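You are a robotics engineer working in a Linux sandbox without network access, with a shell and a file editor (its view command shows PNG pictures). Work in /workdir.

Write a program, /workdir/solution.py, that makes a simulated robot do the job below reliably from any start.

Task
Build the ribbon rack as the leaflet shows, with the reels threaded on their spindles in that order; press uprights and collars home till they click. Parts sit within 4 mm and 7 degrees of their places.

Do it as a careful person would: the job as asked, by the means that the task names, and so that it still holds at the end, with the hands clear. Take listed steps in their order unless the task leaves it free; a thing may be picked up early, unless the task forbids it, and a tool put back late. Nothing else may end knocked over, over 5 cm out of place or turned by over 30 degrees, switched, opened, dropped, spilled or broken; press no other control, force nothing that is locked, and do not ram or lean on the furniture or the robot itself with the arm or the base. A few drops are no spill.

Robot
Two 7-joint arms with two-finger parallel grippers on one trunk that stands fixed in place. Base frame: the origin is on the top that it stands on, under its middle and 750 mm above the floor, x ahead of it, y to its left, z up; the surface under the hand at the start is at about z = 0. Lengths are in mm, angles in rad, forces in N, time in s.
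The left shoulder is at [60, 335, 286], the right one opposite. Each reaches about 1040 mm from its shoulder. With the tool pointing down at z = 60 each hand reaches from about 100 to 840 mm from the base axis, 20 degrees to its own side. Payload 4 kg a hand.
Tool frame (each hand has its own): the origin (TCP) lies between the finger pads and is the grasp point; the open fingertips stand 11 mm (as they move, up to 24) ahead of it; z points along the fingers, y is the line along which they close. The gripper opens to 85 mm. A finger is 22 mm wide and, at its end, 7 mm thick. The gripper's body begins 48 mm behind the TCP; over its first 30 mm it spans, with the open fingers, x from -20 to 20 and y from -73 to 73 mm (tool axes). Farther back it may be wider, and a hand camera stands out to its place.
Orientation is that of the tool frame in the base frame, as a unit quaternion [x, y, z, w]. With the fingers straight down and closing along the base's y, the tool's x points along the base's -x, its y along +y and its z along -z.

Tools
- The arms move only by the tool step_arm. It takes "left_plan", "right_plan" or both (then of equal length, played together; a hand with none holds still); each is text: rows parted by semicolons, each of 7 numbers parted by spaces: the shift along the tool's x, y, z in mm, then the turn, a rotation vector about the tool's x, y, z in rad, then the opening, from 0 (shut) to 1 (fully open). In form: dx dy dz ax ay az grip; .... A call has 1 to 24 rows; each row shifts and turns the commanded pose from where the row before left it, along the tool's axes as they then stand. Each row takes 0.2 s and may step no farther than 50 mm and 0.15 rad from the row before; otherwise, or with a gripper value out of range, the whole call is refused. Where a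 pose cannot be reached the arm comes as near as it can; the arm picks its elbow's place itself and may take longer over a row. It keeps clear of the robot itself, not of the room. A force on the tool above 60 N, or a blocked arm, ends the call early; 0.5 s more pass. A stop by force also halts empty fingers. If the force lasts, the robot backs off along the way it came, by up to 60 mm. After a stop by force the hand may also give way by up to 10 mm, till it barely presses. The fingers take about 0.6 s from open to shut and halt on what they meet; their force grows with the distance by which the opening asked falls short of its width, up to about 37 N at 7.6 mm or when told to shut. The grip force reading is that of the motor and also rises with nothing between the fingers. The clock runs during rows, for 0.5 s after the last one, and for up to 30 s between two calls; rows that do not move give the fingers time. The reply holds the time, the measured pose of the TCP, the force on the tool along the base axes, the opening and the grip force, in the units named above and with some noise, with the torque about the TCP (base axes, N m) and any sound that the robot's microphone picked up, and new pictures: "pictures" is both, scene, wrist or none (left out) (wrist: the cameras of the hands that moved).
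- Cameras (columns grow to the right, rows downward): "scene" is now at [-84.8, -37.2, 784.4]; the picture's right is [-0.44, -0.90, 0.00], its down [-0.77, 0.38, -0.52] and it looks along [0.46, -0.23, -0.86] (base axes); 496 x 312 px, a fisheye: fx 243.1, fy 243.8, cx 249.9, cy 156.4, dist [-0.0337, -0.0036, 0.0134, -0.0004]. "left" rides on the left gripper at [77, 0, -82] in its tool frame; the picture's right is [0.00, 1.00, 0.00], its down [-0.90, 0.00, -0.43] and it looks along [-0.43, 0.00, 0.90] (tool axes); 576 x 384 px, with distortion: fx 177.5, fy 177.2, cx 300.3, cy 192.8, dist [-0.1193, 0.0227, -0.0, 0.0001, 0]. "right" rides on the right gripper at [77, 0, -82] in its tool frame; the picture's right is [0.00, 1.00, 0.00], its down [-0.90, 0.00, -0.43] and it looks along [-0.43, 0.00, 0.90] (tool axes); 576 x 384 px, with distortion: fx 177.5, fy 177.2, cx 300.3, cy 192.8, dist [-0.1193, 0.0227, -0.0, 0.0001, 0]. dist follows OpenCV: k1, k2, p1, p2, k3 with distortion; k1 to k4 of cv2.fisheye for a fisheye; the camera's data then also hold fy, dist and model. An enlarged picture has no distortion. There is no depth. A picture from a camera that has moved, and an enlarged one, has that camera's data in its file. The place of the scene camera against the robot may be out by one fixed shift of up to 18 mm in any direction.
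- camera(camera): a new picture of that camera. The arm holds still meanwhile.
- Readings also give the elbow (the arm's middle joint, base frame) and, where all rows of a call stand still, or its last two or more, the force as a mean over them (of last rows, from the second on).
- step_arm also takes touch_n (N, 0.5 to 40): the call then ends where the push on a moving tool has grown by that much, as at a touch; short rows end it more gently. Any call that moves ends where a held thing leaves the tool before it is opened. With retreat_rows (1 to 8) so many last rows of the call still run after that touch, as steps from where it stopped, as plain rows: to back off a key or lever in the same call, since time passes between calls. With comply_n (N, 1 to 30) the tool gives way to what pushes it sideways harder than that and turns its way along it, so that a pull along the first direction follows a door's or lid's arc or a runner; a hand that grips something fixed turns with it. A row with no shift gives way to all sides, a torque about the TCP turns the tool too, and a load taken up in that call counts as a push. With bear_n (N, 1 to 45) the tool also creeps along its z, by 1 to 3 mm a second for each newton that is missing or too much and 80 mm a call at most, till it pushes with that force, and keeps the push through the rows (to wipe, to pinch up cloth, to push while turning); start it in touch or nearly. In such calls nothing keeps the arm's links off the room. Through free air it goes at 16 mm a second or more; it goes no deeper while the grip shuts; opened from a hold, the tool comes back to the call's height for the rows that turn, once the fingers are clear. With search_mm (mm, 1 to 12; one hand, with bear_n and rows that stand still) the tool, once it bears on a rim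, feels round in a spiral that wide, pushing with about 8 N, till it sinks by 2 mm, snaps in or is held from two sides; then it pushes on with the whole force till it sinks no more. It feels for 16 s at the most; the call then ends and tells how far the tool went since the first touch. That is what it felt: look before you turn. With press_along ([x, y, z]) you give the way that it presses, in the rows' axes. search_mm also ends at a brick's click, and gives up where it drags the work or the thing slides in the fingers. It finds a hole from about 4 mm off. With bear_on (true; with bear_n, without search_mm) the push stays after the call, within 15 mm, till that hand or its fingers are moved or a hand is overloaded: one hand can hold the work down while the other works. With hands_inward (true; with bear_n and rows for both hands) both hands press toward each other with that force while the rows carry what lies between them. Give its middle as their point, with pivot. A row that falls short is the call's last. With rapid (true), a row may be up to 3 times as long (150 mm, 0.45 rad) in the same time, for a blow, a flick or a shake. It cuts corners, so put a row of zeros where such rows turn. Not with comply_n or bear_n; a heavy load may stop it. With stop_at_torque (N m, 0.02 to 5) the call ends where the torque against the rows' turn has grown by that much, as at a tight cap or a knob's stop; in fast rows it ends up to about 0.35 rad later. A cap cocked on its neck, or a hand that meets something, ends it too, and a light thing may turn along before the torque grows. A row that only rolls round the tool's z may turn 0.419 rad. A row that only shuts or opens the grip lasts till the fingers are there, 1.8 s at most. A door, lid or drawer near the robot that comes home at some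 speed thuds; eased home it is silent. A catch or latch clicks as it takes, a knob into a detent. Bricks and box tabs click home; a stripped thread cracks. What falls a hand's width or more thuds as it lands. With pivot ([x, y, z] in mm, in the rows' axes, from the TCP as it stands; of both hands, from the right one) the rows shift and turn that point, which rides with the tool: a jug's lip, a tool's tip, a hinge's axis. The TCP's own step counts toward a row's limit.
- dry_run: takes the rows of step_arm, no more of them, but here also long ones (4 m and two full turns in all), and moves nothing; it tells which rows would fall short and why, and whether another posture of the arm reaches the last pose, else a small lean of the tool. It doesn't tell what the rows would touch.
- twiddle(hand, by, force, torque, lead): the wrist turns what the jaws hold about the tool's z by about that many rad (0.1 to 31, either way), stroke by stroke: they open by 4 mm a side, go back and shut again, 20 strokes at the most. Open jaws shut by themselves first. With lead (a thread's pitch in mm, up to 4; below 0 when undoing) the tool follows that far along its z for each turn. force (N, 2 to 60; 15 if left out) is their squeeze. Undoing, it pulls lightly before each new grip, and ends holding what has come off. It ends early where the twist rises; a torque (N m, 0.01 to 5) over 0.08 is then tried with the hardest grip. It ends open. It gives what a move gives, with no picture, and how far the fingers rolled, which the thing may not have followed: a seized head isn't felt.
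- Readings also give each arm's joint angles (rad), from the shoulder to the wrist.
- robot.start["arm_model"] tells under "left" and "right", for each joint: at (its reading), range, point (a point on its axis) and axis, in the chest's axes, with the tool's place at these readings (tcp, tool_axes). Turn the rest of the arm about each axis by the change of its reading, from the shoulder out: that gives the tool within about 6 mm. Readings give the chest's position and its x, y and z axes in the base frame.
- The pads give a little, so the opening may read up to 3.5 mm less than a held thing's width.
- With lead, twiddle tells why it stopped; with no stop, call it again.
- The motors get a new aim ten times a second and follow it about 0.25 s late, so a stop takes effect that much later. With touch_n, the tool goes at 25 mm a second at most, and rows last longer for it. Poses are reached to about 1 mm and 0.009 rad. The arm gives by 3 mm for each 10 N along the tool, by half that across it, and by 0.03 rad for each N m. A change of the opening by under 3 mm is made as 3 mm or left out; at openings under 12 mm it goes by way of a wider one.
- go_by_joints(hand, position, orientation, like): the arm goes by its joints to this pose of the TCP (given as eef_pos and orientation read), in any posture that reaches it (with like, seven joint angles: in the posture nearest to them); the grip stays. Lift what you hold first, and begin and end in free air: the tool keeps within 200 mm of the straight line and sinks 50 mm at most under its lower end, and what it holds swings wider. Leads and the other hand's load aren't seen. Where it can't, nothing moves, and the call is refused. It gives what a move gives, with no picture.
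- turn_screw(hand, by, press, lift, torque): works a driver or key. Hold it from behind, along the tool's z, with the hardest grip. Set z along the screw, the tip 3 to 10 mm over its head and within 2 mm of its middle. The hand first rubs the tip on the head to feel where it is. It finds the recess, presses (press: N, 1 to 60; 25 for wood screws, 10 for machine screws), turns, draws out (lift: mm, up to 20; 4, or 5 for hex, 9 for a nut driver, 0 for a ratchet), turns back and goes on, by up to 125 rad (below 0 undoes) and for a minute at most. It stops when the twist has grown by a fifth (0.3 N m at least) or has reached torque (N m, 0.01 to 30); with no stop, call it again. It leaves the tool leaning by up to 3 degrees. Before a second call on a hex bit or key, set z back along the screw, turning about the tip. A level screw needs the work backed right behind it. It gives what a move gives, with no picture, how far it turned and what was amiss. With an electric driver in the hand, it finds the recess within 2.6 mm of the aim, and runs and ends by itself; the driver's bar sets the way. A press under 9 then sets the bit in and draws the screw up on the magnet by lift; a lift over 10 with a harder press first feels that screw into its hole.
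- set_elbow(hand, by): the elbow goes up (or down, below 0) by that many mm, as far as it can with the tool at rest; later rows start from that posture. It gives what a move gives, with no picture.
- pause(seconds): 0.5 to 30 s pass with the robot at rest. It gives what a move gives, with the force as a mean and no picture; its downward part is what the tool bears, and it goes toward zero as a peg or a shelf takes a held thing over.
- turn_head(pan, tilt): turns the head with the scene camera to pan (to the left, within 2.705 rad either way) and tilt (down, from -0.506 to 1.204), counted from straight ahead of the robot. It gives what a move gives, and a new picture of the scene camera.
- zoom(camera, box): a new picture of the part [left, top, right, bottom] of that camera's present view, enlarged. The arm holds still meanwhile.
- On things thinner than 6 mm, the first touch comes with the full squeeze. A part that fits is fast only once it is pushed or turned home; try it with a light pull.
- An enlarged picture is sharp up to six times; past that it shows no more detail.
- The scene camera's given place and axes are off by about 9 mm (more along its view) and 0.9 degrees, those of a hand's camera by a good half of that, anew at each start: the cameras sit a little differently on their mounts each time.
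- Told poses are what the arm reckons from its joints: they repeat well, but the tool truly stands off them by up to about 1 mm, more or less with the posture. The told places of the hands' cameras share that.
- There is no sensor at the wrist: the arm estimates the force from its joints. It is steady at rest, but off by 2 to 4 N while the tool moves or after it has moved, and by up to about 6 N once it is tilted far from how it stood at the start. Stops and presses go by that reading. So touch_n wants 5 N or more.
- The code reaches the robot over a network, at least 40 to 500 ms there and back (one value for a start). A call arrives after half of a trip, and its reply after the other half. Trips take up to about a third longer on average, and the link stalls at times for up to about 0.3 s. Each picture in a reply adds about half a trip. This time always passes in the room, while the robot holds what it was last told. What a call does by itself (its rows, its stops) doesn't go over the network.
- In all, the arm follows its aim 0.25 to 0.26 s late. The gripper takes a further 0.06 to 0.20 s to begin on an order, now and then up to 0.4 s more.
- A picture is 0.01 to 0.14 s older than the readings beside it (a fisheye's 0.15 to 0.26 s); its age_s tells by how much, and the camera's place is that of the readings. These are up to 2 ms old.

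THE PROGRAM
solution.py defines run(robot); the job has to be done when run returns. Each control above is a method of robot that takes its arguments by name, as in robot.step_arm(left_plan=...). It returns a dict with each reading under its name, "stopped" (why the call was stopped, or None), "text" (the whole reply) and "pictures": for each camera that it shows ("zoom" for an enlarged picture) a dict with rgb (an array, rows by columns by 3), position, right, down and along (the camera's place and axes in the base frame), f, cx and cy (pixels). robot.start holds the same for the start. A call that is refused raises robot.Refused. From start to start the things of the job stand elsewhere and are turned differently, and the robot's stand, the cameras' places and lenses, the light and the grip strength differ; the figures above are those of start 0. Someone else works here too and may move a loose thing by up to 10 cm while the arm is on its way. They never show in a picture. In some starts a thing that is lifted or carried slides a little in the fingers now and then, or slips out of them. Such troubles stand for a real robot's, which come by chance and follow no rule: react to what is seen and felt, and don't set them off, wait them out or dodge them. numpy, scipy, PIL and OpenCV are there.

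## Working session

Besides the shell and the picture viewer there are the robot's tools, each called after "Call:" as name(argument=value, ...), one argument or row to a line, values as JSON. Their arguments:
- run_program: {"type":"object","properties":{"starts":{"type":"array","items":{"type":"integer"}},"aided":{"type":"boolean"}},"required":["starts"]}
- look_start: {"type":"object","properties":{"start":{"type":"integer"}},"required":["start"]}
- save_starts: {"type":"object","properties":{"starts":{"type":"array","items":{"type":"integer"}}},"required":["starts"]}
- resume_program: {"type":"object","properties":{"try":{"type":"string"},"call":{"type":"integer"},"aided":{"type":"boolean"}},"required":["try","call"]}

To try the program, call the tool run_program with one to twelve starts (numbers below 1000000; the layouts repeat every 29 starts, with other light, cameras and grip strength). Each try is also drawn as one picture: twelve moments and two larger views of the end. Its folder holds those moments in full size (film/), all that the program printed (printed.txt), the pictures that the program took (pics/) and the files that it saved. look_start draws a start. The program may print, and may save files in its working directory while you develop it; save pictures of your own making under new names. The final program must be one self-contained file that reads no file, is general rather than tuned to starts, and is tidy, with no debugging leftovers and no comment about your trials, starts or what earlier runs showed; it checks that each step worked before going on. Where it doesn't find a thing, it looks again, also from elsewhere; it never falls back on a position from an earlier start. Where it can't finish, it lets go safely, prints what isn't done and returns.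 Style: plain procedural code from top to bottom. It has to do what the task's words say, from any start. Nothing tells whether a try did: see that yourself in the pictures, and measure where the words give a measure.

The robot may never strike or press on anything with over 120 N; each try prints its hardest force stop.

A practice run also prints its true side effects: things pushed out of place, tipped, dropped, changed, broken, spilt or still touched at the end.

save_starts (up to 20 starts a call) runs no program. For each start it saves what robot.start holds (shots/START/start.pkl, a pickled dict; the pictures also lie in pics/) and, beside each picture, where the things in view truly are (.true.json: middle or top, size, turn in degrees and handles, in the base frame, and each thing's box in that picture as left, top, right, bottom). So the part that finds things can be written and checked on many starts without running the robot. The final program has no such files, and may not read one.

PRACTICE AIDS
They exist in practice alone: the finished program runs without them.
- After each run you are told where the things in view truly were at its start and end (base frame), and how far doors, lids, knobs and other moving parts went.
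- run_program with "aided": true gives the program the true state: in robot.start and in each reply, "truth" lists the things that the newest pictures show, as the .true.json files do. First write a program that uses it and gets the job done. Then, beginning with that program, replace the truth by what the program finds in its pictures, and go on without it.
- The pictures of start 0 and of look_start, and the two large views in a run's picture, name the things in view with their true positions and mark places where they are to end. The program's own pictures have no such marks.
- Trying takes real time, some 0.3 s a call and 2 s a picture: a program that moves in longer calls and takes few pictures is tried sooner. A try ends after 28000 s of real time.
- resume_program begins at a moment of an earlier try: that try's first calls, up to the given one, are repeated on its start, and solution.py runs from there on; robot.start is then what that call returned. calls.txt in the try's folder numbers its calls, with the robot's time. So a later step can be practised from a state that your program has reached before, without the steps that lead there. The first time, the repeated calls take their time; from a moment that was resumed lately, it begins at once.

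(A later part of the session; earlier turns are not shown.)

```bash
cd /workdir && cat src/c_vision.py src/d_look.py
```

```text
# ---------------------------------------------------------------- pictures and model fitting

def camera_of(picture):
    axes = Rotation.from_matrix(np.array([picture['right'], picture['down'], picture['along']]).T).as_matrix()
    return pose(picture['position'], axes)


def eye_pose(view):
    return view['told'] @ HANDS[view['hand']]['correction']


def pixels(view, points):
    local = placed(inverse(eye_pose(view)), points)
    return local[..., :2] / np.maximum(local[..., 2:], 1) * view['f'] + view['centre']


def snap(hand, points, margin=12.0):
    """An enlarged picture of these points from where the hand stands."""
    state = HANDS[hand]
    lens = state['lens']
    local = placed(inverse(tool_pose(hand) @ state['mount'] @ state['correction']), np.reshape(points, (-1, 3)))
    depth = np.maximum(local[:, 2:], 20)
    rays = np.clip(np.vstack([(local[:, :2] - margin) / depth, (local[:, :2] + margin) / depth]), (-1.7, -1.2), (1.7, 1.2))
    low, high = rays.min(0), rays.max(0)
    corners = np.array([low, high, (low[0], high[1]), (high[0], low[1])])
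    r2 = (corners ** 2).sum(1, keepdims=True)
    spots = corners * (1 + lens['dist'][0] * r2 + lens['dist'][1] * r2 ** 2) * lens['f'] + (lens['cx'], lens['cy'])
    size = np.array(lens['rgb'].shape[1::-1])
    first = np.clip(spots.min(0), 0, size - 40)
    last = np.clip(spots.max(0), first + 40, size)
    picture = STATE['robot'].zoom(camera=hand, box=[int(v) for v in (*first, *np.ceil(last))])['pictures']['zoom']
    return view_of(hand, picture, tool_pose(hand), float(reading(hand, 'gripper_width')))


def view_of(hand, picture, tool, opening):
    rgb = np.asarray(picture['rgb'], np.float32)
    return {'hand': hand, 'rgb': cv2.GaussianBlur(rgb, (0, 0), 0.8), 'told': camera_of(picture), 'f': picture['f'],
            'centre': np.array([picture['cx'], picture['cy']]), 'tool': tool, 'opening': round(float(opening))}


def outline_of(part):
    """Corners of the box round a part."""
    return placed(part['pose'], block(*np.c_[part['shape']['low'], part['shape']['high']].ravel()))


def sample(image, spots):
    flat = spots.reshape(-1, 2).astype(np.float32)
    rows = -(-len(flat) // 1024)
    grid = np.resize(flat, (rows, 1024, 2))
    values = cv2.remap(image, grid, None, cv2.INTER_LINEAR, borderMode=cv2.BORDER_REPLICATE)
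    return values.reshape(rows * 1024, -1)[:len(flat)].reshape(*spots.shape[:-1], -1)


def in_sight(view, points, but=None):
    """Which points lie in the picture and are hidden neither by the hand nor by a known part."""
    eye, spots = eye_pose(view)[:3, 3], pixels(view, points)
    seen = ((spots > 4) & (spots < np.array(view['rgb'].shape[1::-1]) - 5)).all(1)
    blockers = [(fingers_shape(view['opening']), view['tool'], 1.5)]
    blockers += [(part['shape'], part['pose'], -0.3) for part in PARTS.values() if part is not but]
    for shape, frame, grow in blockers:
        if seen.any():
            seen[seen] = ~hidden_by(shape, frame, points[seen], eye, grow)
    return seen


@lru_cache(maxsize=None)
def fingers_shape(opening):
    return make_shape(hand_shape(opening)['pieces'][:8], spacing=0)


def edges_in(view, part, frame):
    """Edge samples of the part, in its own axes, that the view would show with the part at this pose."""
    shape, eye = part['shape'], eye_pose(view)[:3, 3]
    local = placed(inverse(frame), eye)
    edges = [shape['edges']]
    for radius, z0, z1 in shape['rods']:
        if np.hypot(*local[:2]) > 1.5 * radius:
            half = np.arccos(radius / np.hypot(*local[:2]))
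            for bearing in np.arctan2(local[1], local[0]) + np.array([-half, half]):
                x, y = radius * np.cos(bearing), radius * np.sin(bearing)
                edges.append(line((x, y, z0), (x, y, z1), 3.0))
    edges = np.vstack(edges)
    points = placed(frame, edges[:, :3])
    across = np.linalg.norm(np.cross(unit(local - edges[:, :3]), edges[:, 3:]), axis=1) > 0.25
    return edges[across & ~hidden_by(shape, frame, points, eye, -0.7) & in_sight(view, points, part)]


def edge_offsets(view, points, directions, reach):
    """For each edge sample: its pixel, its normal, how far along that the picture has an edge, and how clear that is."""
    spots = pixels(view, points)
    along = unit(pixels(view, points + 0.1 * directions) - spots)
    normal = along[:, ::-1] * (-1, 1)
    steps = np.arange(-reach - 1.5, reach + 1.6, 0.5)
    probes = (spots[:, None, None] + steps[:, None, None] * normal[:, None, None]
              + np.arange(-2, 3)[:, None] * along[:, None, None])
    profile = sample(view['rgb'], probes).mean(2)
    slope = np.linalg.norm(profile[:, 2:] - profile[:, :-2], axis=2) * 11 / np.sqrt(profile.mean((1, 2))[:, None] + 8)
    before, here, after, steps = slope[:, :-2], slope[:, 1:-1], slope[:, 2:], steps[2:-2]
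    merit = np.where((here >= before) & (here > after), np.sqrt(here) * np.exp(-(steps / reach) ** 2), 0)
    best = np.arange(len(points)), merit.argmax(1)
    offset = steps[best[1]] + 0.25 * (before[best] - after[best]) / (before[best] - 2 * here[best] + after[best] - 1e-9)
    clear = np.where(merit[best] > 0, np.clip((here[best] - 2) / 8, 0, 1), 0)
    return spots, normal, np.where(clear > 0, offset, 0), clear


def edge_terms(view, part, frame, edges, reach):
    """For each edge sample: its offset (px), weight, slope against a small move of the part, and clearness."""
    eye = eye_pose(view)
    points = placed(frame, edges[:, :3])
    local = placed(inverse(eye), points)
    reach = float(np.clip(reach * view['f'] / np.median(local[:, 2]), 2.0, 24.0))
    _, normal, offset, clear = edge_offsets(view, points, edges[:, 3:] @ frame[:3, :3].T, reach)
    slope = view['f'] / local[:, 2:] * np.c_[normal, -(normal * local[:, :2]).sum(1) / local[:, 2]] @ eye[:3, :3].T
    weight = clear / (1 + (offset / (0.35 * reach)) ** 2) ** 2
    return offset, weight, np.c_[slope, np.cross(points - frame[:3, 3], slope)], clear


def nudged(frame, move):
    return pose(frame[:3, 3] + move[:3], turn(move[3:]) @ frame[:3, :3])


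def move_between(start, end):
    return np.r_[end[:3, 3] - start[:3, 3], turn_of(end[:3, :3] @ start[:3, :3].T)]


def freedom(shift, degrees, axes=None):
    """How firmly a fit holds to its first guess: the spread along and about each of these axes."""
    spread = np.r_[np.broadcast_to(shift, 3), np.radians(np.broadcast_to(degrees, 3))]
    axes = np.kron(np.eye(2), np.eye(3) if axes is None else axes)
    return axes @ np.diag(spread ** -2.0) @ axes.T


ON_TABLE = freedom((30, 30, 0.3), (0.1, 0.1, 20))


def fit(part, views, firm, reach=4.0, guess=None):
    """Fits the part's edges to the views. Returns its pose and the share of its edges that the pictures bear out."""
    guess = part['pose'] if guess is None else guess
    frame, shown = guess, []
    for i, now in enumerate(np.r_[np.geomspace(reach, 0.6, 7), 0.6]):
        if i % 3 == 0:
            shown = [(view, edges_in(view, part, frame)) for view in views]
            shown = [(view, edges) for view, edges in shown if len(edges) > 7]
        normal = firm.copy()
        pull = -firm @ move_between(guess, frame)
        agreed = []
        for view, edges in shown:
            offset, weight, slope, clear = edge_terms(view, part, frame, edges, now)
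            weight = weight * 0.5 * min(1.0, 0.8 / now)
            normal += slope.T @ (slope * weight[:, None])
            pull += slope.T @ (offset * weight)
            agreed.append(np.minimum(1, 2 * clear) * (np.abs(offset) < np.maximum(1.2, 0.5 * np.linalg.norm(slope[:, :3], axis=1))))
        if not agreed:
            return guess, 0.0
        frame = nudged(frame, np.linalg.solve(normal, pull))
    return frame, float(np.concatenate(agreed).mean())


def edge_field(image, blur):
    """For each pixel the doubled direction of its colour edge, up to 1 long, smeared over blur pixels."""
    soft = np.sqrt(image + 8) * 22
    dx, dy = cv2.Sobel(soft, cv2.CV_32F, 1, 0) / 8, cv2.Sobel(soft, cv2.CV_32F, 0, 1) / 8
    xx, yy, xy = (dx * dx).sum(2), (dy * dy).sum(2), (dx * dy).sum(2)
    field = np.dstack([xx - yy, 2 * xy]) / (xx + yy + 40)[..., None]
    return cv2.GaussianBlur(field, (0, 0), blur)


def best_guesses(part, views, guesses, blur=1.5, count=3, apart=4.0):
    """Of many poses close to the part's, the few whose edges agree best with the views."""
    guesses = np.array(guesses)
    score = np.zeros(len(guesses))
    for view in views:
        edges = edges_in(view, part, part['pose'])
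        if len(edges) < 8:
            continue
        edges = edges[::-(-len(edges) // 150)]
        scale = view['f'] / np.linalg.norm(placed(part['pose'], edges[:, :3].mean(0)) - eye_pose(view)[:3, 3])
        field = edge_field(view['rgb'], max(1.0, blur * scale))
        points = edges[:, :3] @ guesses[:, :3, :3].transpose(0, 2, 1) + guesses[:, None, :3, 3]
        spots = pixels(view, points)
        along = unit(pixels(view, points + 0.1 * edges[:, 3:] @ guesses[:, :3, :3].transpose(0, 2, 1)) - spots)
        doubled = np.stack([along[..., 1] ** 2 - along[..., 0] ** 2, -2 * along[..., 0] * along[..., 1]], -1)
        score += (sample(field, spots) * doubled).sum(2).mean(1)
    marks = part['shape']['low'], part['shape']['high']
    chosen = []
    for i in np.argsort(-score)[:400]:
        if all(np.abs(placed(guesses[i], marks) - placed(other, marks)).max() > apart for other in chosen):
            chosen.append(guesses[i])
            if len(chosen) == count:
                break
    return chosen


def best_fit(part, views, firm, guesses, reach=3.0):
    return max((fit(part, views, firm, reach, guess) for guess in guesses), key=lambda found: found[1])


def near(frame, reach=8.0, step=2.0, yaws=(0,), heights=(0,)):
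    """The pose, shifted and turned about the vertical in small steps."""
    steps = np.arange(-reach, reach + 0.1, step)
    turned = [nudged(frame, np.radians([0, 0, 0, 0, 0, yaw])) for yaw in yaws]
    return [shifted(each, (x, y, z)) for each in turned for x in steps for y in steps for z in heights]


def fit_camera(hand, part, views):
    """Fits the camera's true place on the hand, and the pose of a part on the table. Returns whether the views agree."""
    guess, sightings = part['pose'], []
    for view in views:
        guesses = best_guesses(part, [view], near(guess, 18, 2, (-1.5, 0, 1.5), (-12, -8, -4, 0, 4, 8, 12)), count=6, apart=3)
        frame, share = best_fit(part, [view], freedom(20, 3), guesses)
        if share > 0.8:
            sightings.append((view['told'], inverse(eye_pose(view)) @ frame))
    if len(sightings) < 4:
        return False

    def misfit(move):
        frame, correction = nudged(guess, move[:6]), nudged(np.eye(4), move[6:])
        errors = [move_between(frame, told @ correction @ seen) / np.repeat((0.4, 0.005), 3) for told, seen in sightings]
        return np.concatenate(errors + [move / (30, 30, 0.1, 1e-4, 1e-4, 1, 4, 4, 4, 0.006, 0.006, 0.006)])

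    best = least_squares(misfit, np.zeros(12), loss='soft_l1', x_scale='jac')
    part['pose'], HANDS[hand]['correction'] = nudged(guess, best.x[:6]), nudged(np.eye(4), best.x[6:])
    return np.sqrt(np.mean(best.fun ** 2)) < 2
# ---------------------------------------------------------------- looking

def lookout(point, distance, yaw, slant=0.0, pitch=0.0):
    """The tool's pose at which the camera sees the point at this distance, slant degrees towards the fingers."""
    frame, slant = downward(yaw, pitch), np.radians(slant)
    return shifted(frame, point - placed(frame, (77 - distance * np.sin(slant), 0, distance * np.cos(slant) - 82)))


def snap_part(hand, part, margin=14.0):
    """An enlarged picture of as much of the part as the hand's camera can see from where it stands."""
    state = HANDS[hand]
    wide = dict(view_of(hand, state['lens'], tool_pose(hand), reading(hand, 'gripper_width')), told=tool_pose(hand) @ state['mount'])
    edges = edges_in(wide, part, part['pose'])
    return snap(hand, placed(part['pose'], edges[:, :3]) if len(edges) > 20 else outline_of(part), margin)


def calibrate(hand):
    """Looks at the base from all round to learn how the camera truly sits on the hand."""
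    base, side = PARTS['base'], 1 if hand == 'left' else -1
    middle, views = placed(base['pose'], (0, 0, BASE_TOP)), []
    for yaw, distance, slant in ((0, 330, 8), (0, 215, 8), (90, 235, 8), (180, 215, 8), (180, 330, 8), (250, 280, 8),
                                 (135, 290, 0), (45, 290, 0), (90, 350, 0), (215, 350, 0)):
        goal = lookout(middle, distance, side * yaw, slant)
        if clearance([goal], 85) > 18 and travel(hand, goal):
            views.append(snap(hand, outline_of(base), 14))
            if len(views) >= 6 and fit_camera(hand, base, views):
                return
    if not fit_camera(hand, base, views):
        raise Trouble(f'the {hand} camera does not see the base well')


def firmness_of(part):
    if part['kind'] in ('base', 'rack', 'tray', 'mat', 'leaflet'):
        return freedom((20, 20, 0.5), (0.15, 0.15, 10))
    return freedom((10, 10, 1), (2, 2, 5))


def check_part(part, view, reach=8.0):
    """Fits a resting part anew, close to where it is thought to be. Returns whether the view shows it there."""
    guesses = best_guesses(part, [view], near(part['pose'], reach, yaws=(-2, 0, 2)))
    frame, share = best_fit(part, [view], firmness_of(part), [part['pose']] + guesses)
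    if share > 0.7:
        move_part(part, frame)
    return share > 0.7


def move_part(part, frame):
    """Gives the part a new pose, and takes along what rests in it."""
    for other in PARTS.values():
        if other.get('on') is part:
            move_part(other, frame @ inverse(part['pose']) @ other['pose'])
    part['pose'] = frame


def check_held(hand):
    """Measures how the part lies in the fingers. Returns whether it is there."""
    part, tool = HANDS[hand]['held'], tool_pose(hand)
    if abs(reading(hand, 'gripper_width') + 1.5 - grip_width(part)) > 4:
        return False
    view = snap_part(hand, part, 10)
    pad = pose((0, 0, fingertip(grip_width(part)) - 10))
    slips = [tool @ pad @ pose((x, 0, z)) @ spun(Y, angle) @ inverse(pad) @ part['in_hand']
             for x in range(-10, 11, 2) for z in range(-6, 13, 2) for angle in range(-24, 25, 3)]
    guesses = [part['pose']] + best_guesses(part, [view], slips, blur=1.0, apart=3)
    frame, share = best_fit(part, [view], freedom((4, 0.7, 4), (0.6, 5, 0.6), tool[:3, :3]), guesses, 2.0)
    if share > 0.6:
        part['pose'], part['in_hand'] = frame, inverse(tool) @ frame
    return share > 0.6
```

```bash
cd /workdir && cat src/e_handle.py src/f_steps.py
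```

```text
# ---------------------------------------------------------------- choosing grips

def grip_width(part):
    return {'upright': 12.0, 'spindle': 10.0, 'bar': 8.0, 'collar': 30.0}.get(part['kind'], 54.0)


def round_grip(part, height, pitch, beyond):
    """Fingers across a round part at this height, pitched off its axis, with the tips so far beyond that axis."""
    return pose((0, 0, height)) @ downward(0, pitch) @ pose((0, 0, beyond - fingertip(grip_width(part))))


def grips_of(part):
    """Ways to hold the part: cost, and the tool's pose in the part's axes."""
    kind = part['kind']
    if kind == 'upright':
        return [(cost, pose((0, 18, 66)) @ downward(yaw)) for cost, yaw in ((0, 90), (6, -90))]
    if kind == 'collar':
        return [(0, round_grip(part, 0, 0, 3.5))]
    if kind == 'spindle':
        return [(cost + extra, round_grip(part, height, pitch, 9)) for cost, height in ((0, 55), (1, 80), (4, 105))
                for extra, pitch in ((0, -50), (2, 50), (3, -70), (4, 70))]
    if kind == 'bar':
        return [(cost + extra, round_grip(part, height, pitch, beyond))
                for cost, height, beyond in ((0, 0, 6), (3, 0, 3), (4, -25, 5), (4, 25, 5))
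                for extra, pitch in ((0, 90), (0, -90), (1, 60), (1, -60), (1, 120), (1, -120))]
    if kind in ('upper roll', 'lower roll'):
        return [(cost + extra, round_grip(part, height, pitch, beyond)) for cost, beyond in ((0, 10), (3, 7))
                for extra, height, pitch in ((0, 72, 72), (1, 73, 60), (2, 72, 85), (3, 82, 52), (5, 96, 45))]
    half = reel_width(kind) / 2
    return [(0, round_grip(part, 0, 27, (half - 6.5) / 0.89)), (12, round_grip(part, 0, 0, half - 1.5))]


def spins_of(part, step):
    return [pose()] if part['kind'] == 'upright' else [spun(Z, angle) for angle in range(0, 360, step)]


def awkwardness(hand, tool):
    """A cost for stretching far and for leaning the tool; infinite where the pose is out of the question."""
    stretch = np.linalg.norm(placed(tool, (0, 0, -309)) - STATE['shoulders'][hand])
    lean = angle_between(tool[:3, 2], -Z)
    return np.inf if stretch > 726 or lean > 88 else (max(0, stretch - 660) / 20) ** 2 + lean / 20


def tightness(room):
    return np.inf if room < 1 else max(0, 7 - room) ** 2


def backed(tool, by):
    return tool @ pose((0, 0, -by))


def ways_to_take(hand, part, grip):
    """Tool poses with this grip on the part, each with its cost."""
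    ways, width = [], grip_width(part)
    for spin in spins_of(part, 15):
        tool = part['pose'] @ spin @ grip
        cost = awkwardness(hand, tool) + gap(HANDS[hand]['aim'], tool)[1] / 90
        if cost < np.inf:
            cost += tightness(min(clearance([tool, shifted(tool, 20 * Z)], width, None, [part['name']], 7),
                                  clearance([backed(tool, d) for d in (0, 12, 35, 70)], width + SPARE_OPENING, None, [part['name']], 7)))
        if cost < np.inf:
            ways.append((cost, tool))
    return sorted(ways, key=lambda way: way[0])


def way_in(tool, place, step=3.0):
    """The tool's path from the entry above a place down to this pose, at which the part sits in it."""
    stops = [shifted(tool, place['on']['pose'][:3, :3] @ offset) for offset in place['way']] + [tool]
    return stops[:1] + [frame for a, b in zip(stops, stops[1:]) for frame in between(a, b, step)]


def way_out(tool, place):
    return [backed(tool, d) for d in range(10, 70, 10)] if place['seat'][2, 2] < 0.5 else way_in(tool, place, 12)[-2::-1]


def ways_to_put(hand, part, in_hand, place):
    """Tool poses that put the part in its place, with any spin about its axis, each with its cost."""
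    ways, width = [], grip_width(part)
    for spin in spins_of(part, 15 if place['seat'][2, 2] > 0.5 else 5):
        tool = place['on']['pose'] @ place['seat'] @ spin @ inverse(in_hand)
        cost = awkwardness(hand, tool) + awkwardness(hand, shifted(tool, place['way'][0][2] * Z)) / 4
        if cost < np.inf:
            room = clearance([tool] + way_out(tool, place)[::2], width + RELEASE_OPENING, None, [part['name']], 7)
            cost += tightness(room if room < 1 else clearance(way_in(tool, place, 12), width, None, [part['name']], room))
        if cost < np.inf:
            ways.append((cost, tool))
    return sorted(ways, key=lambda way: way[0])


def lookout_for(tool, place):
    """Beside the entry, so that the held part does not hide its place from the camera."""
    return shifted(way_in(tool, place, 1e3)[0], -place['aside'] * unit(tool[:3, 0] * (1, 1, 0)))


def can_carry(hand, joints, start, tool, place, opening, load):
    found = route(hand, joints, start, lookout_for(tool, place), opening, load)
    return found is not None and follow(hand, found[1], way_in(tool, place, 30)) is not None


def choose_grip(part, place, hands):
    """The hand and its pose on the part that get the part to its place with the most room and ease."""
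    options = []
    for rank, hand in enumerate(hands):
        for cost, grip in grips_of(part):
            if options and 10 * rank + cost > min(option[0] for option in options) + 3:
                continue
            takes = ways_to_take(hand, part, grip)[:8]
            puts = ways_to_put(hand, part, inverse(grip), place)[:8] if takes else []
            options += [(10 * rank + cost + a + b + gap(take, put)[1] / 90, hand, take, put)
                        for a, take in takes for b, put in puts]
    arrivals, width = {}, grip_width(part)
    for _, hand, take, put in sorted(options, key=lambda option: option[0])[:150]:
        lifted = shifted(take, LIFT * Z)
        if id(take) not in arrivals:
            found = route(hand, reading(hand, 'joint angles'), HANDS[hand]['aim'], backed(take, 70), width + SPARE_OPENING, None)
            arrivals[id(take)] = found and follow(hand, found[1], between(backed(take, 70), take) + between(take, lifted))
        if arrivals[id(take)] is not None:
            part['hand'] = hand
            fits = can_carry(hand, arrivals[id(take)], lifted, put, place, width, (part['shape'], inverse(take) @ part['pose']))
            del part['hand']
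            if fits:
                return hand, inverse(part['pose']) @ take, put
    raise Trouble(f"no way to get the {part['name']} to its place")
# ---------------------------------------------------------------- taking and putting

def park(hand):
    """Takes the hand aside, and gives the arm its usual posture again: elbow up and a little out."""
    state, side = HANDS[hand], 1 if hand == 'left' else -1
    goal = shifted(downward(side * 90), (440, side * 520, HIGH))
    if gap(state['aim'], goal)[0] < 5:
        return
    upright = pointed(pose(goal[:3, 3], state['aim'][:3, :3]), -Z)
    if not travel(hand, goal) and not travel(hand, upright):
        play(hand, between(state['aim'], shifted(state['aim'], max(0, HIGH - state['aim'][2, 3]) * Z)))
    stopped = take_reply(STATE['robot'].go_by_joints(
        hand=hand, position=goal[:3, 3].tolist(), orientation=Rotation.from_matrix(goal[:3, :3]).as_quat().tolist(),
        like=[-1.15, 0.5, -0.85, 1.4, 0.38, 1.48, 1.75]))
    state['aim'] = tool_pose(hand) if stopped else goal
    if stopped:
        raise Trouble(f'the {hand} arm was stopped: {stopped}')


def pick_up(part, place, hands):
    """Takes the part so that it can go to its place. Returns the hand."""
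    hand, grip, _ = choose_grip(part, place, hands)
    width = grip_width(part)
    park(other_hand(hand))
    set_opening(hand, width + SPARE_OPENING)
    if not travel(hand, backed(part['pose'] @ grip, 70)):
        raise Trouble(f"no way to the {part['name']}")
    if not check_part(part, snap_part(hand, part)):
        raise Trouble(f"the {part['name']} is not where it was")
    tool = part['pose'] @ grip
    go_straight(hand, backed(tool, 35))
    if feel_to(hand, tool) > 1.5:
        go_straight(hand, backed(tool, 70))
        raise Trouble(f"something is in the way of the {part['name']}")
    if abs(set_opening(hand, 0) + 1.5 - width) > 4:
        set_opening(hand, width + SPARE_OPENING)
        go_straight(hand, backed(tool, 70))
        raise Trouble(f"the fingers missed the {part['name']}")
    HANDS[hand]['held'] = part
    part.update(hand=hand, in_hand=inverse(tool_pose(hand)) @ part['pose'], on=None)
    go_straight(hand, shifted(tool, LIFT * Z), 6)
    return hand


def let_go(hand, on):
    part = HANDS[hand]['held']
    set_opening(hand, grip_width(part) + RELEASE_OPENING)
    HANDS[hand]['held'] = None
    del part['hand']
    part['on'] = on


def line_up(hand, place):
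    """Carries the held part to the entry of its place and measures both. Returns the tool's pose with the part home."""
    part, width = HANDS[hand]['held'], grip_width(HANDS[hand]['held'])
    ways = ways_to_put(hand, part, part['in_hand'], place)
    for _, tool in sorted(ways, key=lambda way: way[0] + gap(HANDS[hand]['aim'], way[1])[1] / 90):
        if can_carry(hand, reading(hand, 'joint angles'), HANDS[hand]['aim'], tool, place, width, load_of(hand)):
            break
    else:
        raise Trouble(f"no way to carry the {part['name']}")
    seat = inverse(place['on']['pose']) @ tool @ part['in_hand']
    travel(hand, lookout_for(tool, place))
    if not check_held(hand):
        raise Trouble(f"the {part['name']} is not in the fingers")
    if not check_part(place['on'], snap_part(hand, place['on'])):
        raise Trouble(f"the {place['on']['name']} is not where it was")
    return place['on']['pose'] @ seat @ inverse(part['in_hand'])


def feel_for_hole(hand):
    """The held part bears on a rim: lets the tool feel round till it sinks."""
    state = HANDS[hand]
    play(hand, [state['aim']] * 3, bear_n=9, search_mm=4, press_along=(-state['aim'][2, :3]).tolist())
    state['aim'] = shifted(tool_pose(hand), -max(0, reading(hand, 'wrist_force')[2]) / 2 * Z)


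def press(hand, most):
    """Pushes down harder and harder, till it clicks or up to this force."""
    start, clicks = tool_pose(hand), STATE['clicks']
    aim = HANDS[hand]['aim']
    for _ in range(12):
        aim = shifted(aim, -np.clip((most + 2 - reading(hand, 'wrist_force')[2]) / 2, 1, 4) * Z)
        if play(hand, between(HANDS[hand]['aim'], aim, 2.5) + [aim]) or STATE['clicks'] > clicks:
            break
        if reading(hand, 'wrist_force')[2] > most or reading(hand, 'eef_pos')[2] < start[2, 3] - 8:
            break
    go_straight(hand, shifted(aim, (reading(hand, 'eef_pos')[2] - aim[2, 3]) * Z), 6)


def lower_into(hand, tool, place):
    """Lowers the held part into its place. Returns how far the tool is still above where it should end."""
    path = way_in(tool, place)
    go_exactly(hand, path[0])
    play(hand, path[1:], touch_n=6)
    if reading(hand, 'eef_pos')[2] - tool[2, 3] > 6:
        feel_for_hole(hand)
        short = HANDS[hand]['aim'][2, 3] - tool[2, 3]
        if short > 1:
            feel_to(hand, shifted(HANDS[hand]['aim'], -short * Z))
    return reading(hand, 'eef_pos')[2] - tool[2, 3]


def press_from_above(hand, part):
    """Presses a part home with the fingertips on top of it."""
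    if part['kind'] == 'upright':
        opening, spot = 0, pose((0, LOWER_NOTCH[0] - 1, 58))
    else:
        opening, spot = 12, pose((0, 0, 5))
    tool = pointed(pose(placed(part['pose'] @ spot, (0, 0, fingertip(opening))), HANDS[hand]['aim'][:3, :3]), -Z)
    go_straight(hand, shifted(HANDS[hand]['aim'], 30 * Z))
    set_opening(hand, opening)
    travel(hand, shifted(tool, 25 * Z))
    if feel_to(hand, shifted(tool, -3 * Z)) < 10:
        press(hand, 50)
    go_straight(hand, shifted(tool, 30 * Z))


def put(part, place, hands):
    hand = pick_up(part, place, hands)
    tool = line_up(hand, place)
    clicks = STATE['clicks']
    left = lower_into(hand, OFFSET(tool), place)
    if place['click'] and left < 6 and STATE['clicks'] == clicks:
        press(hand, 22)
    print(part['name'], 'left', round(left, 1), 'clicks', STATE['clicks'] - clicks)
    let_go(hand, place['on'])
    part['pose'] = place['on']['pose'] @ place['seat']
    play(hand, way_out(HANDS[hand]['aim'], place))
    if place['click'] and STATE['clicks'] == clicks:
        press_from_above(hand, part)
        print('clicks', STATE['clicks'] - clicks)


def place_on(on, seat, way, aside=0, click=False):
    return {'on': on, 'seat': seat, 'way': way, 'aside': aside, 'click': click}


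def join(name, kind, members):
    """From now on these parts count as one, which lies as the first of them does."""
    first = members[0]
    for member in members:
        del PARTS[member['name']]
    add_part(name, kind, first['pose'])['on'] = first.get('on')
    return PARTS[name]


def set_uprights():
    for i, seat in enumerate(upright_seats()[::-1]):
        put(PARTS[f'upright {i + 1}'], place_on(PARTS['base'], seat, [(0, 0, 22)], click=True), ('right', 'left'))
    join('rack', 'rack', [PARTS[name] for name in ('base', 'upright 1', 'upright 2')])


def stand_spindle(spindle):
    tray = PARTS['tray']
    seat = pose((*STAND_HOLES[0], STAND_TOP - FLANGE_LOW))
    if gap(spindle['pose'], tray['pose'] @ seat)[0] > 6:
        put(spindle, place_on(tray, seat, [(0, 0, 26)]), ('right', 'left'))


def load_spindle(spindle, reels, collar, name):
    for colour in reels:
        seat = reel_seat(colour)
        put(PARTS[colour], place_on(spindle, seat, [(0, 0, SPINDLE_TIP + 21 - seat[2, 3])], aside=55), ('left', 'right'))
    put(collar, place_on(spindle, pose((0, 0, SHOULDER + 5)), [(0, 0, 34)], aside=40, click=True), ('right', 'left'))
    return join(name, name, [spindle, collar] + [PARTS[colour] for colour in reels])


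def begin(robot):
    start = robot.start
    STATE.update(robot=robot, reply=start, chest=np.array(start['chest position']), clicks=0,
                 arms={hand: {key: np.array(value) for key, value in model.items()} for hand, model in start['arm_model'].items()})
    STATE['shoulders'] = {hand: STATE['chest'] + model['point'][1] for hand, model in STATE['arms'].items()}
    for hand in ('left', 'right'):
        lens = start['pictures'][hand]
        HANDS[hand] = {'aim': tool_pose(hand), 'grip': 1.0, 'held': None, 'lens': lens, 'correction': np.eye(4),
                       'mount': inverse(tool_pose(hand)) @ camera_of(lens)}
```

```bash
cd /workdir && cat src/z_dev.py dev.py dev0.py mk.py off.py sim.py sh.py tab.py; ls runs runs/012*; ls shots/0 shots/0/pics
```

```text
# ================================================================ development only
import pickle, time, traceback, os
np.set_printoptions(precision=1, suppress=True, linewidth=200)
LOG = []; SHEET = []; VIEWS = []; CALLS = [0]
def log(*a): LOG.append(f"[{CALLS[0]} t{STATE['reply']['t']}] " + ' '.join(str(x) for x in a))
class Counting:
    def __init__(s, r): s.r = r; s.start = r.start; s.Refused = r.Refused
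    def __getattr__(s, n):
        def f(**k):
            CALLS[0] += 1; r = getattr(s.r, n)(**k)
            if 'left_eef_pos' in r:
                h = k.get('hand') or ('left' if 'left_plan' in k else 'right')
                snd = [l for l in r['text'].split('\n') if not l.startswith(('t:', 'left', 'right', 'chest', 'head'))]
                LOG.append(f"  {CALLS[0]} {n} {h} {k.get(h+'_plan','').count(';')+1}r {({a:b for a,b in k.items() if 'plan' not in a and a!='hand'}) or ''} t{r['t']} p{r[h+'_eef_pos']} e{np.array(r[h+'_eef_pos'])-HANDS[h]['aim'][:3,3]} F{r[h+'_wrist_force']} w{r[h+'_gripper_width']} q{np.array(r[h+'_joint angles'])} {' '.join(snd)[:170]}")
            return r
        return f
def draw(view, part, frame, text):
    im = np.ascontiguousarray(np.clip(view['rgb'], 0, 255).astype(np.uint8))
    for u, v in pixels(view, placed(frame, edges_in(view, part, frame)[:, :3])): cv2.circle(im, (int(u * 16), int(v * 16)), 14, (0, 255, 0), -1, cv2.LINE_AA, 4)
    cv2.putText(im, text, (3, 15), 0, 0.5, (0, 255, 255), 1)
    return im
_best_fit = best_fit
def best_fit(part, views, firm, guesses, reach=3.0):
    frame, share = _best_fit(part, views, firm, guesses, reach)
    m = move_between(part['pose'], frame)
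    text = f"{len(SHEET)} c{CALLS[0]} {part['name']} {share:.2f} d{m[:3]} r{np.degrees(m[3:])}"
    log('fit', text, 'at', frame[:3, 3])
    SHEET.append(cv2.imencode('.jpg', draw(views[-1], part, frame, text)[..., ::-1], [1, 88])[1])
    return frame, share
def checkpoint(name):
    keep = {'PARTS': {n: {k: (v['name'] if k == 'on' and v else v) for k, v in p.items() if k != 'shape'} for n, p in PARTS.items()},
            'HANDS': {h: {k: v for k, v in s.items() if k != 'held'} for h, s in HANDS.items()}, 'arms': STATE['arms'], 'shoulders': STATE['shoulders'], 'chest': STATE['chest'], 'calls': CALLS[0]}
    pickle.dump(keep, open(f'cp_{name}.pkl', 'wb')); log('checkpoint', name); print('cp', name, CALLS[0], 't', STATE['reply']['t'], 'cpu', round(time.process_time()))
def restore(robot, keep):
    STATE.update(robot=robot, reply=robot.start, clicks=0, arms=keep['arms'], shoulders=keep['shoulders'], chest=keep['chest']); CALLS[0] = keep['calls']
    for h, s in keep['HANDS'].items(): HANDS[h] = dict(s, held=None)
    for n, p in keep['PARTS'].items(): PARTS[n] = dict(p, shape=shape_of(p['kind']))
    for p in PARTS.values():
        if p.get('on'): p['on'] = PARTS.get(p['on'])
def run(robot):
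    robot = Counting(robot)
    try:
        if KEEP: restore(robot, pickle.loads(__import__('zlib').decompress(__import__('base64').b64decode(KEEP))))
        else: begin(robot)
        dev()
    except Exception:
        print(traceback.format_exc()[-900:]); print('\n'.join(LOG[-3:]))
    finally:
        open('log.txt', 'w').write('\n'.join(LOG)); pickle.dump(SHEET, open('sheet.pkl', 'wb'))
        if VIEWS: pickle.dump(VIEWS, open('views.pkl', 'wb'))
OFF=[(0,1.7,0),(1.7,0,0)]
def OFFSET(tool): return shifted(tool,OFF.pop(0)) if OFF else tool
def dev():
    set_uprights()
    checkpoint('up')
    check_part(PARTS['spindle 1'],None) if 0 else None
    PARTS['spindle 1']['pose']=shifted(PARTS['spindle 1']['pose'],(-8,-5,0))
    stand_spindle(PARTS['spindle 1'])
    checkpoint('stand')
    load_spindle(PARTS['spindle 1'],UPPER_REELS,PARTS['collar 1'],'upper roll')
    checkpoint('load')
def seed0():
    add_part('base','base',pose((455,-42,0))@spun(Z,103))
    tray=add_part('tray','tray',pose((540,-310,0))@spun(Z,90))
    add_part('mat','mat',pose((540,210,0)))
    add_part('leaflet','leaflet',pose((330,-30,0))@spun(Z,90))
    for i,(x,y) in enumerate(HOLDER_SLOTS): add_part(f'upright {i+1}','upright',tray['pose']@pose((x,y,21)))['on']=tray
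    add_part('spindle 2','spindle',tray['pose']@pose((95,60,9)))['on']=tray
    add_part('spindle 1','spindle',pointed(pose((521.1,-229.5,26.1)),np.array([30.07,-48.47,-5.43])))
    add_part('bar','bar',tray['pose']@pose((0,-110,24))@spun(Y,90))
    add_part('collar 1','collar',pose((608,-401,13)));add_part('collar 2','collar',pose((548,-215,13)))
    for n,p in dict(red=(454,210,18),green=(454,296,18),yellow=(540,124,18),orange=(626,296,18),blue=(658,217,18),purple=(422,124,20.5),teal=(540,210,20.5),pink=(540,296,20.5),white=(664,16,12.5)).items(): add_part(n,n,pose(p))
import sys,glob,base64,zlib,pickle
# mk.py devfile [checkpoint.pkl]
s='\n\n'.join(open(f).read() for f in sorted(glob.glob('src/[a-z]_*.py')))
keep=''
if len(sys.argv)>2:
    k=pickle.load(open(sys.argv[2],'rb'))
    for h in k['HANDS'].values(): h['lens']=dict(h['lens'],rgb=h['lens']['rgb']*0)
    keep=base64.b64encode(zlib.compress(pickle.dumps(k))).decode(); print('resume at call',k['calls'])
open('solution.py','w').write(s+f'\nKEEP={keep!r}\n'+open(sys.argv[1]).read())
compile(open('solution.py').read(),'s','exec')
"""offline helpers: loads the src pieces"""
import glob,pickle,json,time,sys
for f in sorted(glob.glob('/workdir/src/[a-y]_*.py')): exec(compile(open(f).read(),f,'exec'))
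np.set_printoptions(precision=2,suppress=True,linewidth=160)
def draw(view,parts,sc=1):
    im=np.ascontiguousarray(np.clip(view['rgb'],0,255).astype(np.uint8))
    im=cv2.resize(im,None,fx=sc,fy=sc,interpolation=cv2.INTER_CUBIC)
    for p in parts:
        e=edges_in(view,p,p['pose'])
        for u,v in pixels(view,placed(p['pose'],e[:,:3])):
            cv2.circle(im,(int(((u+.5)*sc-.5)*16),int(((v+.5)*sc-.5)*16)),16,(0,255,0),-1,cv2.LINE_AA,4)
    return im
def sheet(ims,cols,out='/tmp/m.png',sc=1):
    h=max(i.shape[0] for i in ims);w=max(i.shape[1] for i in ims)
    ims=[np.pad(i,((0,h-i.shape[0]),(0,w-i.shape[1]),(0,0))) for i in ims]
    while len(ims)%cols: ims.append(ims[0]*0)
    M=np.vstack([np.hstack(ims[i:i+cols]) for i in range(0,len(ims),cols)])
    if sc!=1: M=cv2.resize(M,None,fx=sc,fy=sc,interpolation=cv2.INTER_AREA if sc<1 else cv2.INTER_CUBIC)
    cv2.imwrite(out,M[...,::-1])
"""offline planning check with true poses"""
import os
exec(open('/workdir/off.py').read())
def truth(s):
    th={}
    for c in ('scene','left','right'):
        for t in json.load(open(f'/workdir/shots/{s}/pics/000_{c}.true.json'))['things']: th[(t['name'],tuple(t['centre']))]=t
    return list(th.values())
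def setup(s):
    st=pickle.load(open(f'/workdir/shots/{s}/start.pkl','rb'))
    PARTS.clear();STATE.update(reply=dict(st),chest=np.array(st['chest position']),clicks=0,
      arms={h:{k:np.array(v) for k,v in m.items()} for h,m in st['arm_model'].items()})
    STATE['shoulders']={h:STATE['chest']+m['point'][1] for h,m in STATE['arms'].items()}
    for h in ('left','right'): HANDS[h]={'aim':tool_pose(h),'grip':1,'held':None,'correction':np.eye(4)}
    return st
if __name__=='__main__':
  for s in map(int,sys.argv[1:]):
    setup(s);T=truth(s);get=lambda n:[t for t in T if n in t['name']]
    b=get('base')[0];base=add_part('base','rack',pose((*b['centre'][:2],0))@spun(Z,b['yaw']))
    u=get('upright');R=spun(Z,u[0]['yaw']);c=np.mean([t['centre'] for t in u],0)
    tray=add_part('tray','tray',pose((*c[:2],0))@R@pose((65,-57,0)))
    if s!=6: add_part('leaflet','leaflet',tray['pose']@pose((290,215,0)))
    def go(part,place,hands):
        t=time.time()
        try:
            h,g,put=choose_grip(part,place,hands);take=part['pose']@g
            print(s,part['name'],h,'pitch',round(angle_between(g[:3,2],-Z)*np.sign(g[2,0])),'take',take[:3,2],'put',put[:3,2],'room',round(clearance(way_in(put,place),grip_width(part),None,[part['name']]),1),'stretch',round(np.linalg.norm(placed(put,(0,0,-309))-STATE['shoulders'][h])),round(time.time()-t,1))
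        except Trouble as e: print(s,e,round(time.time()-t,1))
    for first,second in ((35,35),(95,35))[:int(os.environ.get('N',1))]:
        add_part('s2','spindle',tray['pose']@pose((second,60,9)))
        sp=add_part('s','spindle',tray['pose']@pose((first,60,9)))
        del PARTS['s']
        up=add_part('upper roll','upper roll',sp['pose'])
        pl=dict(on=base,seat=notch_seat(UPPER_NOTCH,74.6),way=[(0,0,40)],aside=0);up['pose']=base['pose']@pl['seat'];del PARTS['s2']
        lo=add_part('lower roll','lower roll',tray['pose']@pose((second,60,9)))
        pl=dict(on=base,seat=notch_seat(LOWER_NOTCH,74.6),way=[(0,-14,55),(0,0,6)],aside=0);go(lo,pl,('right','left'));lo['pose']=base['pose']@pl['seat']
import sys,pickle,cv2,numpy as np,glob
# sh.py run cols scale idx
S=pickle.load(open(glob.glob(f'runs/{sys.argv[1]}*')[0]+'/sheet.pkl','rb'));cols=int(sys.argv[2]);sc=float(sys.argv[3])
idx=eval(sys.argv[4]) if len(sys.argv)>4 else range(len(S))
ims=[cv2.resize(cv2.imdecode(S[i],1),(int(576*sc),int(384*sc)),interpolation=cv2.INTER_AREA if sc<1 else cv2.INTER_CUBIC) for i in idx if i<len(S)]
while len(ims)%cols: ims.append(ims[0]*0)
cv2.imwrite('/tmp/m.png',np.vstack([np.hstack(ims[i:i+cols]) for i in range(0,len(ims),cols)]));print(len(S))
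import json,glob,sys
for s in range(int(sys.argv[1]),int(sys.argv[2])):
    th={}
    for c in ('scene','left','right'):
        try: d=json.load(open(f'shots/{s}/pics/000_{c}.true.json'))
        except: continue
        for t in d['things']:
            th[(t['name'],tuple(t['centre']))]=t
    print('--- start',s)
    for k in sorted(th):
        t=th[k]
        print('  ',t['name'],t['centre'],t['size'],t['yaw'],t['tilt'],t['foot_top_z'],{a:b for a,b in t.items() if a not in('name','centre','size','yaw','tilt','foot_top_z','box')} or '')
runs:
002_start1
003_start0
004_start0
005_start0
006_start0
007_start0
008_start0
009_start0
010_start0
011_start0
012_start0

runs/012_start0:
calls.txt
cp_up.pkl
film
film.png
log.txt
pics
printed.txt
sheet.pkl
solution.py
shots/0:
pics
start.pkl

shots/0/pics:
000_left.json
000_left.png
000_left.true.json
000_right.json
000_right.png
000_right.true.json
000_scene.json
000_scene.png
000_scene.true.json
```

View /workdir/start0/pics/000_scene.png

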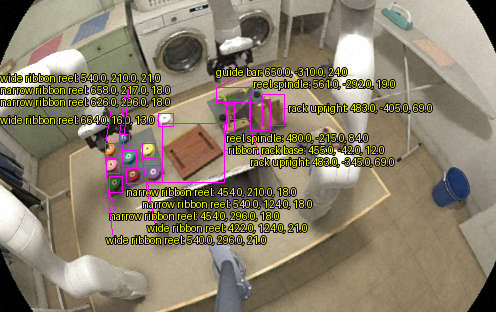

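```bash
cd /workdir && python3 tab.py 0 3; cat mont.py showshots.py; ls runs/0*/ | head -120
```

```text
--- start 0
   guide bar [650.0, -310.0, 24.0] [168.0, 15.0, 15.0] 90.0 0 [16.0, 32.0] 
   narrow ribbon reel [454.0, 210.0, 18.0] [54.0, 54.0, 20.0] 90.0 0 [8.0, 28.0] 
   narrow ribbon reel [454.0, 296.0, 18.0] [54.0, 54.0, 20.0] 90.0 0 [8.0, 28.0] 
   narrow ribbon reel [540.0, 124.0, 18.0] [54.0, 54.0, 20.0] 90.0 0 [8.0, 28.0] 
   narrow ribbon reel [626.0, 296.0, 18.0] [54.0, 54.0, 20.0] 90.0 0 [8.0, 28.0] 
   narrow ribbon reel [658.0, 217.0, 18.0] [54.0, 54.0, 20.0] 83.0 0 [8.0, 28.0] 
   rack upright [483.0, -405.0, 69.0] [12.0, 150.0, 120.0] 90.0 0 [9.0, 129.0] 
   rack upright [483.0, -345.0, 69.0] [12.0, 150.0, 120.0] 90.0 0 [9.0, 129.0] 
   reel spindle [480.0, -215.0, 84.0] [32.0, 32.0, 149.0] 90.0 0 [9.0, 158.0] 
   reel spindle [561.0, -292.0, 19.0] [32.0, 32.0, 149.0] 32.0 95 [-4.0, 42.0] 
   ribbon rack base [455.0, -42.0, 12.0] [184.0, 177.0, 24.0] 103.0 0 [0.0, 24.0] 
   spindle collar [608.0, -401.0, 13.0] [32.0, 30.0, 10.0] -90.0 0 [8.0, 18.0] 
   wide ribbon reel [422.0, 124.0, 21.0] [54.0, 54.0, 25.0] 167.0 0 [8.0, 33.0] 
   wide ribbon reel [540.0, 210.0, 21.0] [54.0, 54.0, 25.0] 90.0 0 [8.0, 33.0] 
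   wide ribbon reel [540.0, 296.0, 21.0] [54.0, 54.0, 25.0] 90.0 0 [8.0, 33.0] 
   wide ribbon reel [664.0, 16.0, 13.0] [54.0, 54.0, 25.0] 145.0 0 [0.0, 25.0] 
--- start 1
   guide bar [596.0, -323.0, 16.0] [168.0, 15.0, 15.0] -79.0 0 [8.0, 23.0] 
   narrow ribbon reel [449.0, 305.0, 18.0] [54.0, 54.0, 20.0] -20.0 0 [8.0, 28.0] 
   narrow ribbon reel [465.0, 199.0, 18.0] [54.0, 54.0, 20.0] 106.0 0 [8.0, 28.0] 
   narrow ribbon reel [540.0, 124.0, 18.0] [54.0, 54.0, 20.0] 90.0 0 [8.0, 28.0] 
   narrow ribbon reel [642.0, 308.0, 18.0] [54.0, 54.0, 20.0] -160.0 0 [8.0, 28.0] 
   narrow ribbon reel [681.0, 207.0, 15.0] [54.0, 54.0, 20.0] 7.0 11 [-1.0, 31.0] 
   rack upright [483.0, -405.0, 69.0] [12.0, 150.0, 120.0] 90.0 0 [9.0, 129.0] 
   rack upright [483.0, -345.0, 69.0] [12.0, 150.0, 120.0] 90.0 0 [9.0, 129.0] 
   reel spindle [480.0, -215.0, 84.0] [32.0, 32.0, 149.0] 90.0 0 [9.0, 158.0] 
   reel spindle [601.0, -211.0, 18.0] [32.0, 32.0, 149.0] -49.0 97 [-7.0, 42.0] 
   ribbon rack base [478.0, -55.0, 12.0] [184.0, 177.0, 24.0] 81.0 0 [0.0, 24.0] 
   spindle collar [714.0, -328.0, 5.0] [32.0, 30.0, 10.0] 168.0 0 [0.0, 10.0] 
   wide ribbon reel [402.0, 110.0, 18.0] [54.0, 54.0, 25.0] -49.0 13 [-3.0, 39.0] 
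   wide ribbon reel [540.0, 210.0, 21.0] [54.0, 54.0, 25.0] 90.0 0 [8.0, 33.0] 
   wide ribbon reel [540.0, 296.0, 21.0] [54.0, 54.0, 25.0] 90.0 0 [8.0, 33.0] 
   wide ribbon reel [678.0, 27.0, 13.0] [54.0, 54.0, 25.0] 55.0 0 [0.0, 25.0] 
--- start 2
   guide bar [638.0, -388.0, 14.0] [168.0, 15.0, 15.0] 117.0 120 [0.0, 27.0] 
   narrow ribbon reel [404.0, 307.0, 16.0] [54.0, 54.0, 20.0] 39.0 13 [-2.0, 34.0] 
   narrow ribbon reel [418.0, 223.0, 18.0] [54.0, 54.0, 20.0] 0.0 0 [8.0, 28.0] 
   narrow ribbon reel [566.0, 130.0, 18.0] [54.0, 54.0, 20.0] -71.0 0 [8.0, 28.0] 
   narrow ribbon reel [626.0, 296.0, 18.0] [54.0, 54.0, 20.0] 90.0 0 [8.0, 28.0] 
   narrow ribbon reel [631.0, 228.0, 18.0] [54.0, 54.0, 20.0] 1.0 0 [8.0, 28.0] 
   rack upright [487.0, -408.0, 69.0] [12.0, 150.0, 120.0] 90.0 0 [9.0, 129.0] 
   rack upright [487.0, -348.0, 69.0] [12.0, 150.0, 120.0] 90.0 0 [9.0, 129.0] 
   reel spindle [483.0, -278.0, 84.0] [32.0, 32.0, 149.0] 90.0 0 [9.0, 158.0] 
   reel spindle [483.0, -218.0, 84.0] [32.0, 32.0, 149.0] 90.0 0 [9.0, 158.0] 
   ribbon rack base [480.0, -55.0, 12.0] [184.0, 177.0, 24.0] 87.0 0 [0.0, 24.0] 
   spindle collar [573.0, -282.0, 13.0] [32.0, 30.0, 10.0] 90.0 0 [8.0, 18.0] 
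   wide ribbon reel [373.0, 128.0, 13.0] [54.0, 54.0, 25.0] 95.0 0 [0.0, 25.0] 
   wide ribbon reel [540.0, 210.0, 21.0] [54.0, 54.0, 25.0] 90.0 0 [8.0, 33.0] 
   wide ribbon reel [540.0, 296.0, 21.0] [54.0, 54.0, 25.0] 90.0 0 [8.0, 33.0] 
   wide ribbon reel [668.0, 69.0, 17.0] [54.0, 54.0, 25.0] -163.0 11 [-1.0, 36.0] 
import sys
from PIL import Image
# mont.py out cols scale files...
out=sys.argv[1]; cols=int(sys.argv[2]); sc=float(sys.argv[3]); fs=sys.argv[4:]
ims=[Image.open(f).convert('RGB') for f in fs]
w=int(max(i.width for i in ims)*sc); h=int(max(i.height for i in ims)*sc)
rows=(len(ims)+cols-1)//cols
M=Image.new('RGB',(w*cols,h*rows))
for k,i in enumerate(ims):
    M.paste(i.resize((int(i.width*sc),int(i.height*sc)),Image.LANCZOS),((k%cols)*w,(k//cols)*h))
M.save(out)
import pickle,sys,numpy as np,cv2
sh=pickle.load(open(sys.argv[1],'rb')); cols=int(sys.argv[2]); sc=float(sys.argv[3])
idx=eval(sys.argv[4]) if len(sys.argv)>4 else range(len(sh))
ims=[]
for i in idx:
    im=np.ascontiguousarray(sh[i]['rgb']); im=cv2.resize(im,(int(576*sc),int(384*sc)),interpolation=cv2.INTER_AREA if sc<1 else cv2.INTER_CUBIC)
    cv2.putText(im,f"{i} {sh[i].get('tag','')} f{sh[i]['f']:.0f}",(3,15),0,0.5,(0,255,255),1); ims.append(im)
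while len(ims)%cols: ims.append(ims[0]*0)
M=np.vstack([np.hstack(ims[i:i+cols]) for i in range(0,len(ims),cols)])
cv2.imwrite('/tmp/m.png',M[...,::-1])
runs/002_start1/:
pics

runs/003_start0/:
calls.txt
film
film.png
pics
printed.txt
solution.py

runs/004_start0/:
calls.txt
film
film.png
pics
printed.txt
solution.py

runs/005_start0/:
calls.txt
film
film.png
pics
printed.txt
solution.py

runs/006_start0/:
calls.txt
film
film.png
pics
printed.txt
solution.py

runs/007_start0/:
calls.txt
film
film.png
pics
printed.txt
shots.pkl
solution.py

runs/008_start0/:
calls.txt
film
film.png
pics
printed.txt
solution.py

runs/009_start0/:
calls.txt
film
film.png
pics
printed.txt
solution.py

runs/010_start0/:
calls.txt
film
film.png
log.txt
pics
printed.txt
sheet.pkl
solution.py

runs/011_start0/:
calls.txt
cp_cal.pkl
cp_up.pkl
film
film.png
log.txt
pics
printed.txt
sheet.pkl
solution.py

runs/012_start0/:
calls.txt
cp_up.pkl
film
film.png
log.txt
pics
printed.txt
sheet.pkl
solution.py
```

```bash
cd /workdir && python3 -c "
import cv2,numpy as np
ims=[np.hstack([cv2.imread(f'shots/{s}/pics/000_{c}.png') for c in ('left','right')]) for s in (0,11,6)]
cv2.imwrite('/tmp/m.png',np.vstack(ims))"
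```

```text
(no output)
```

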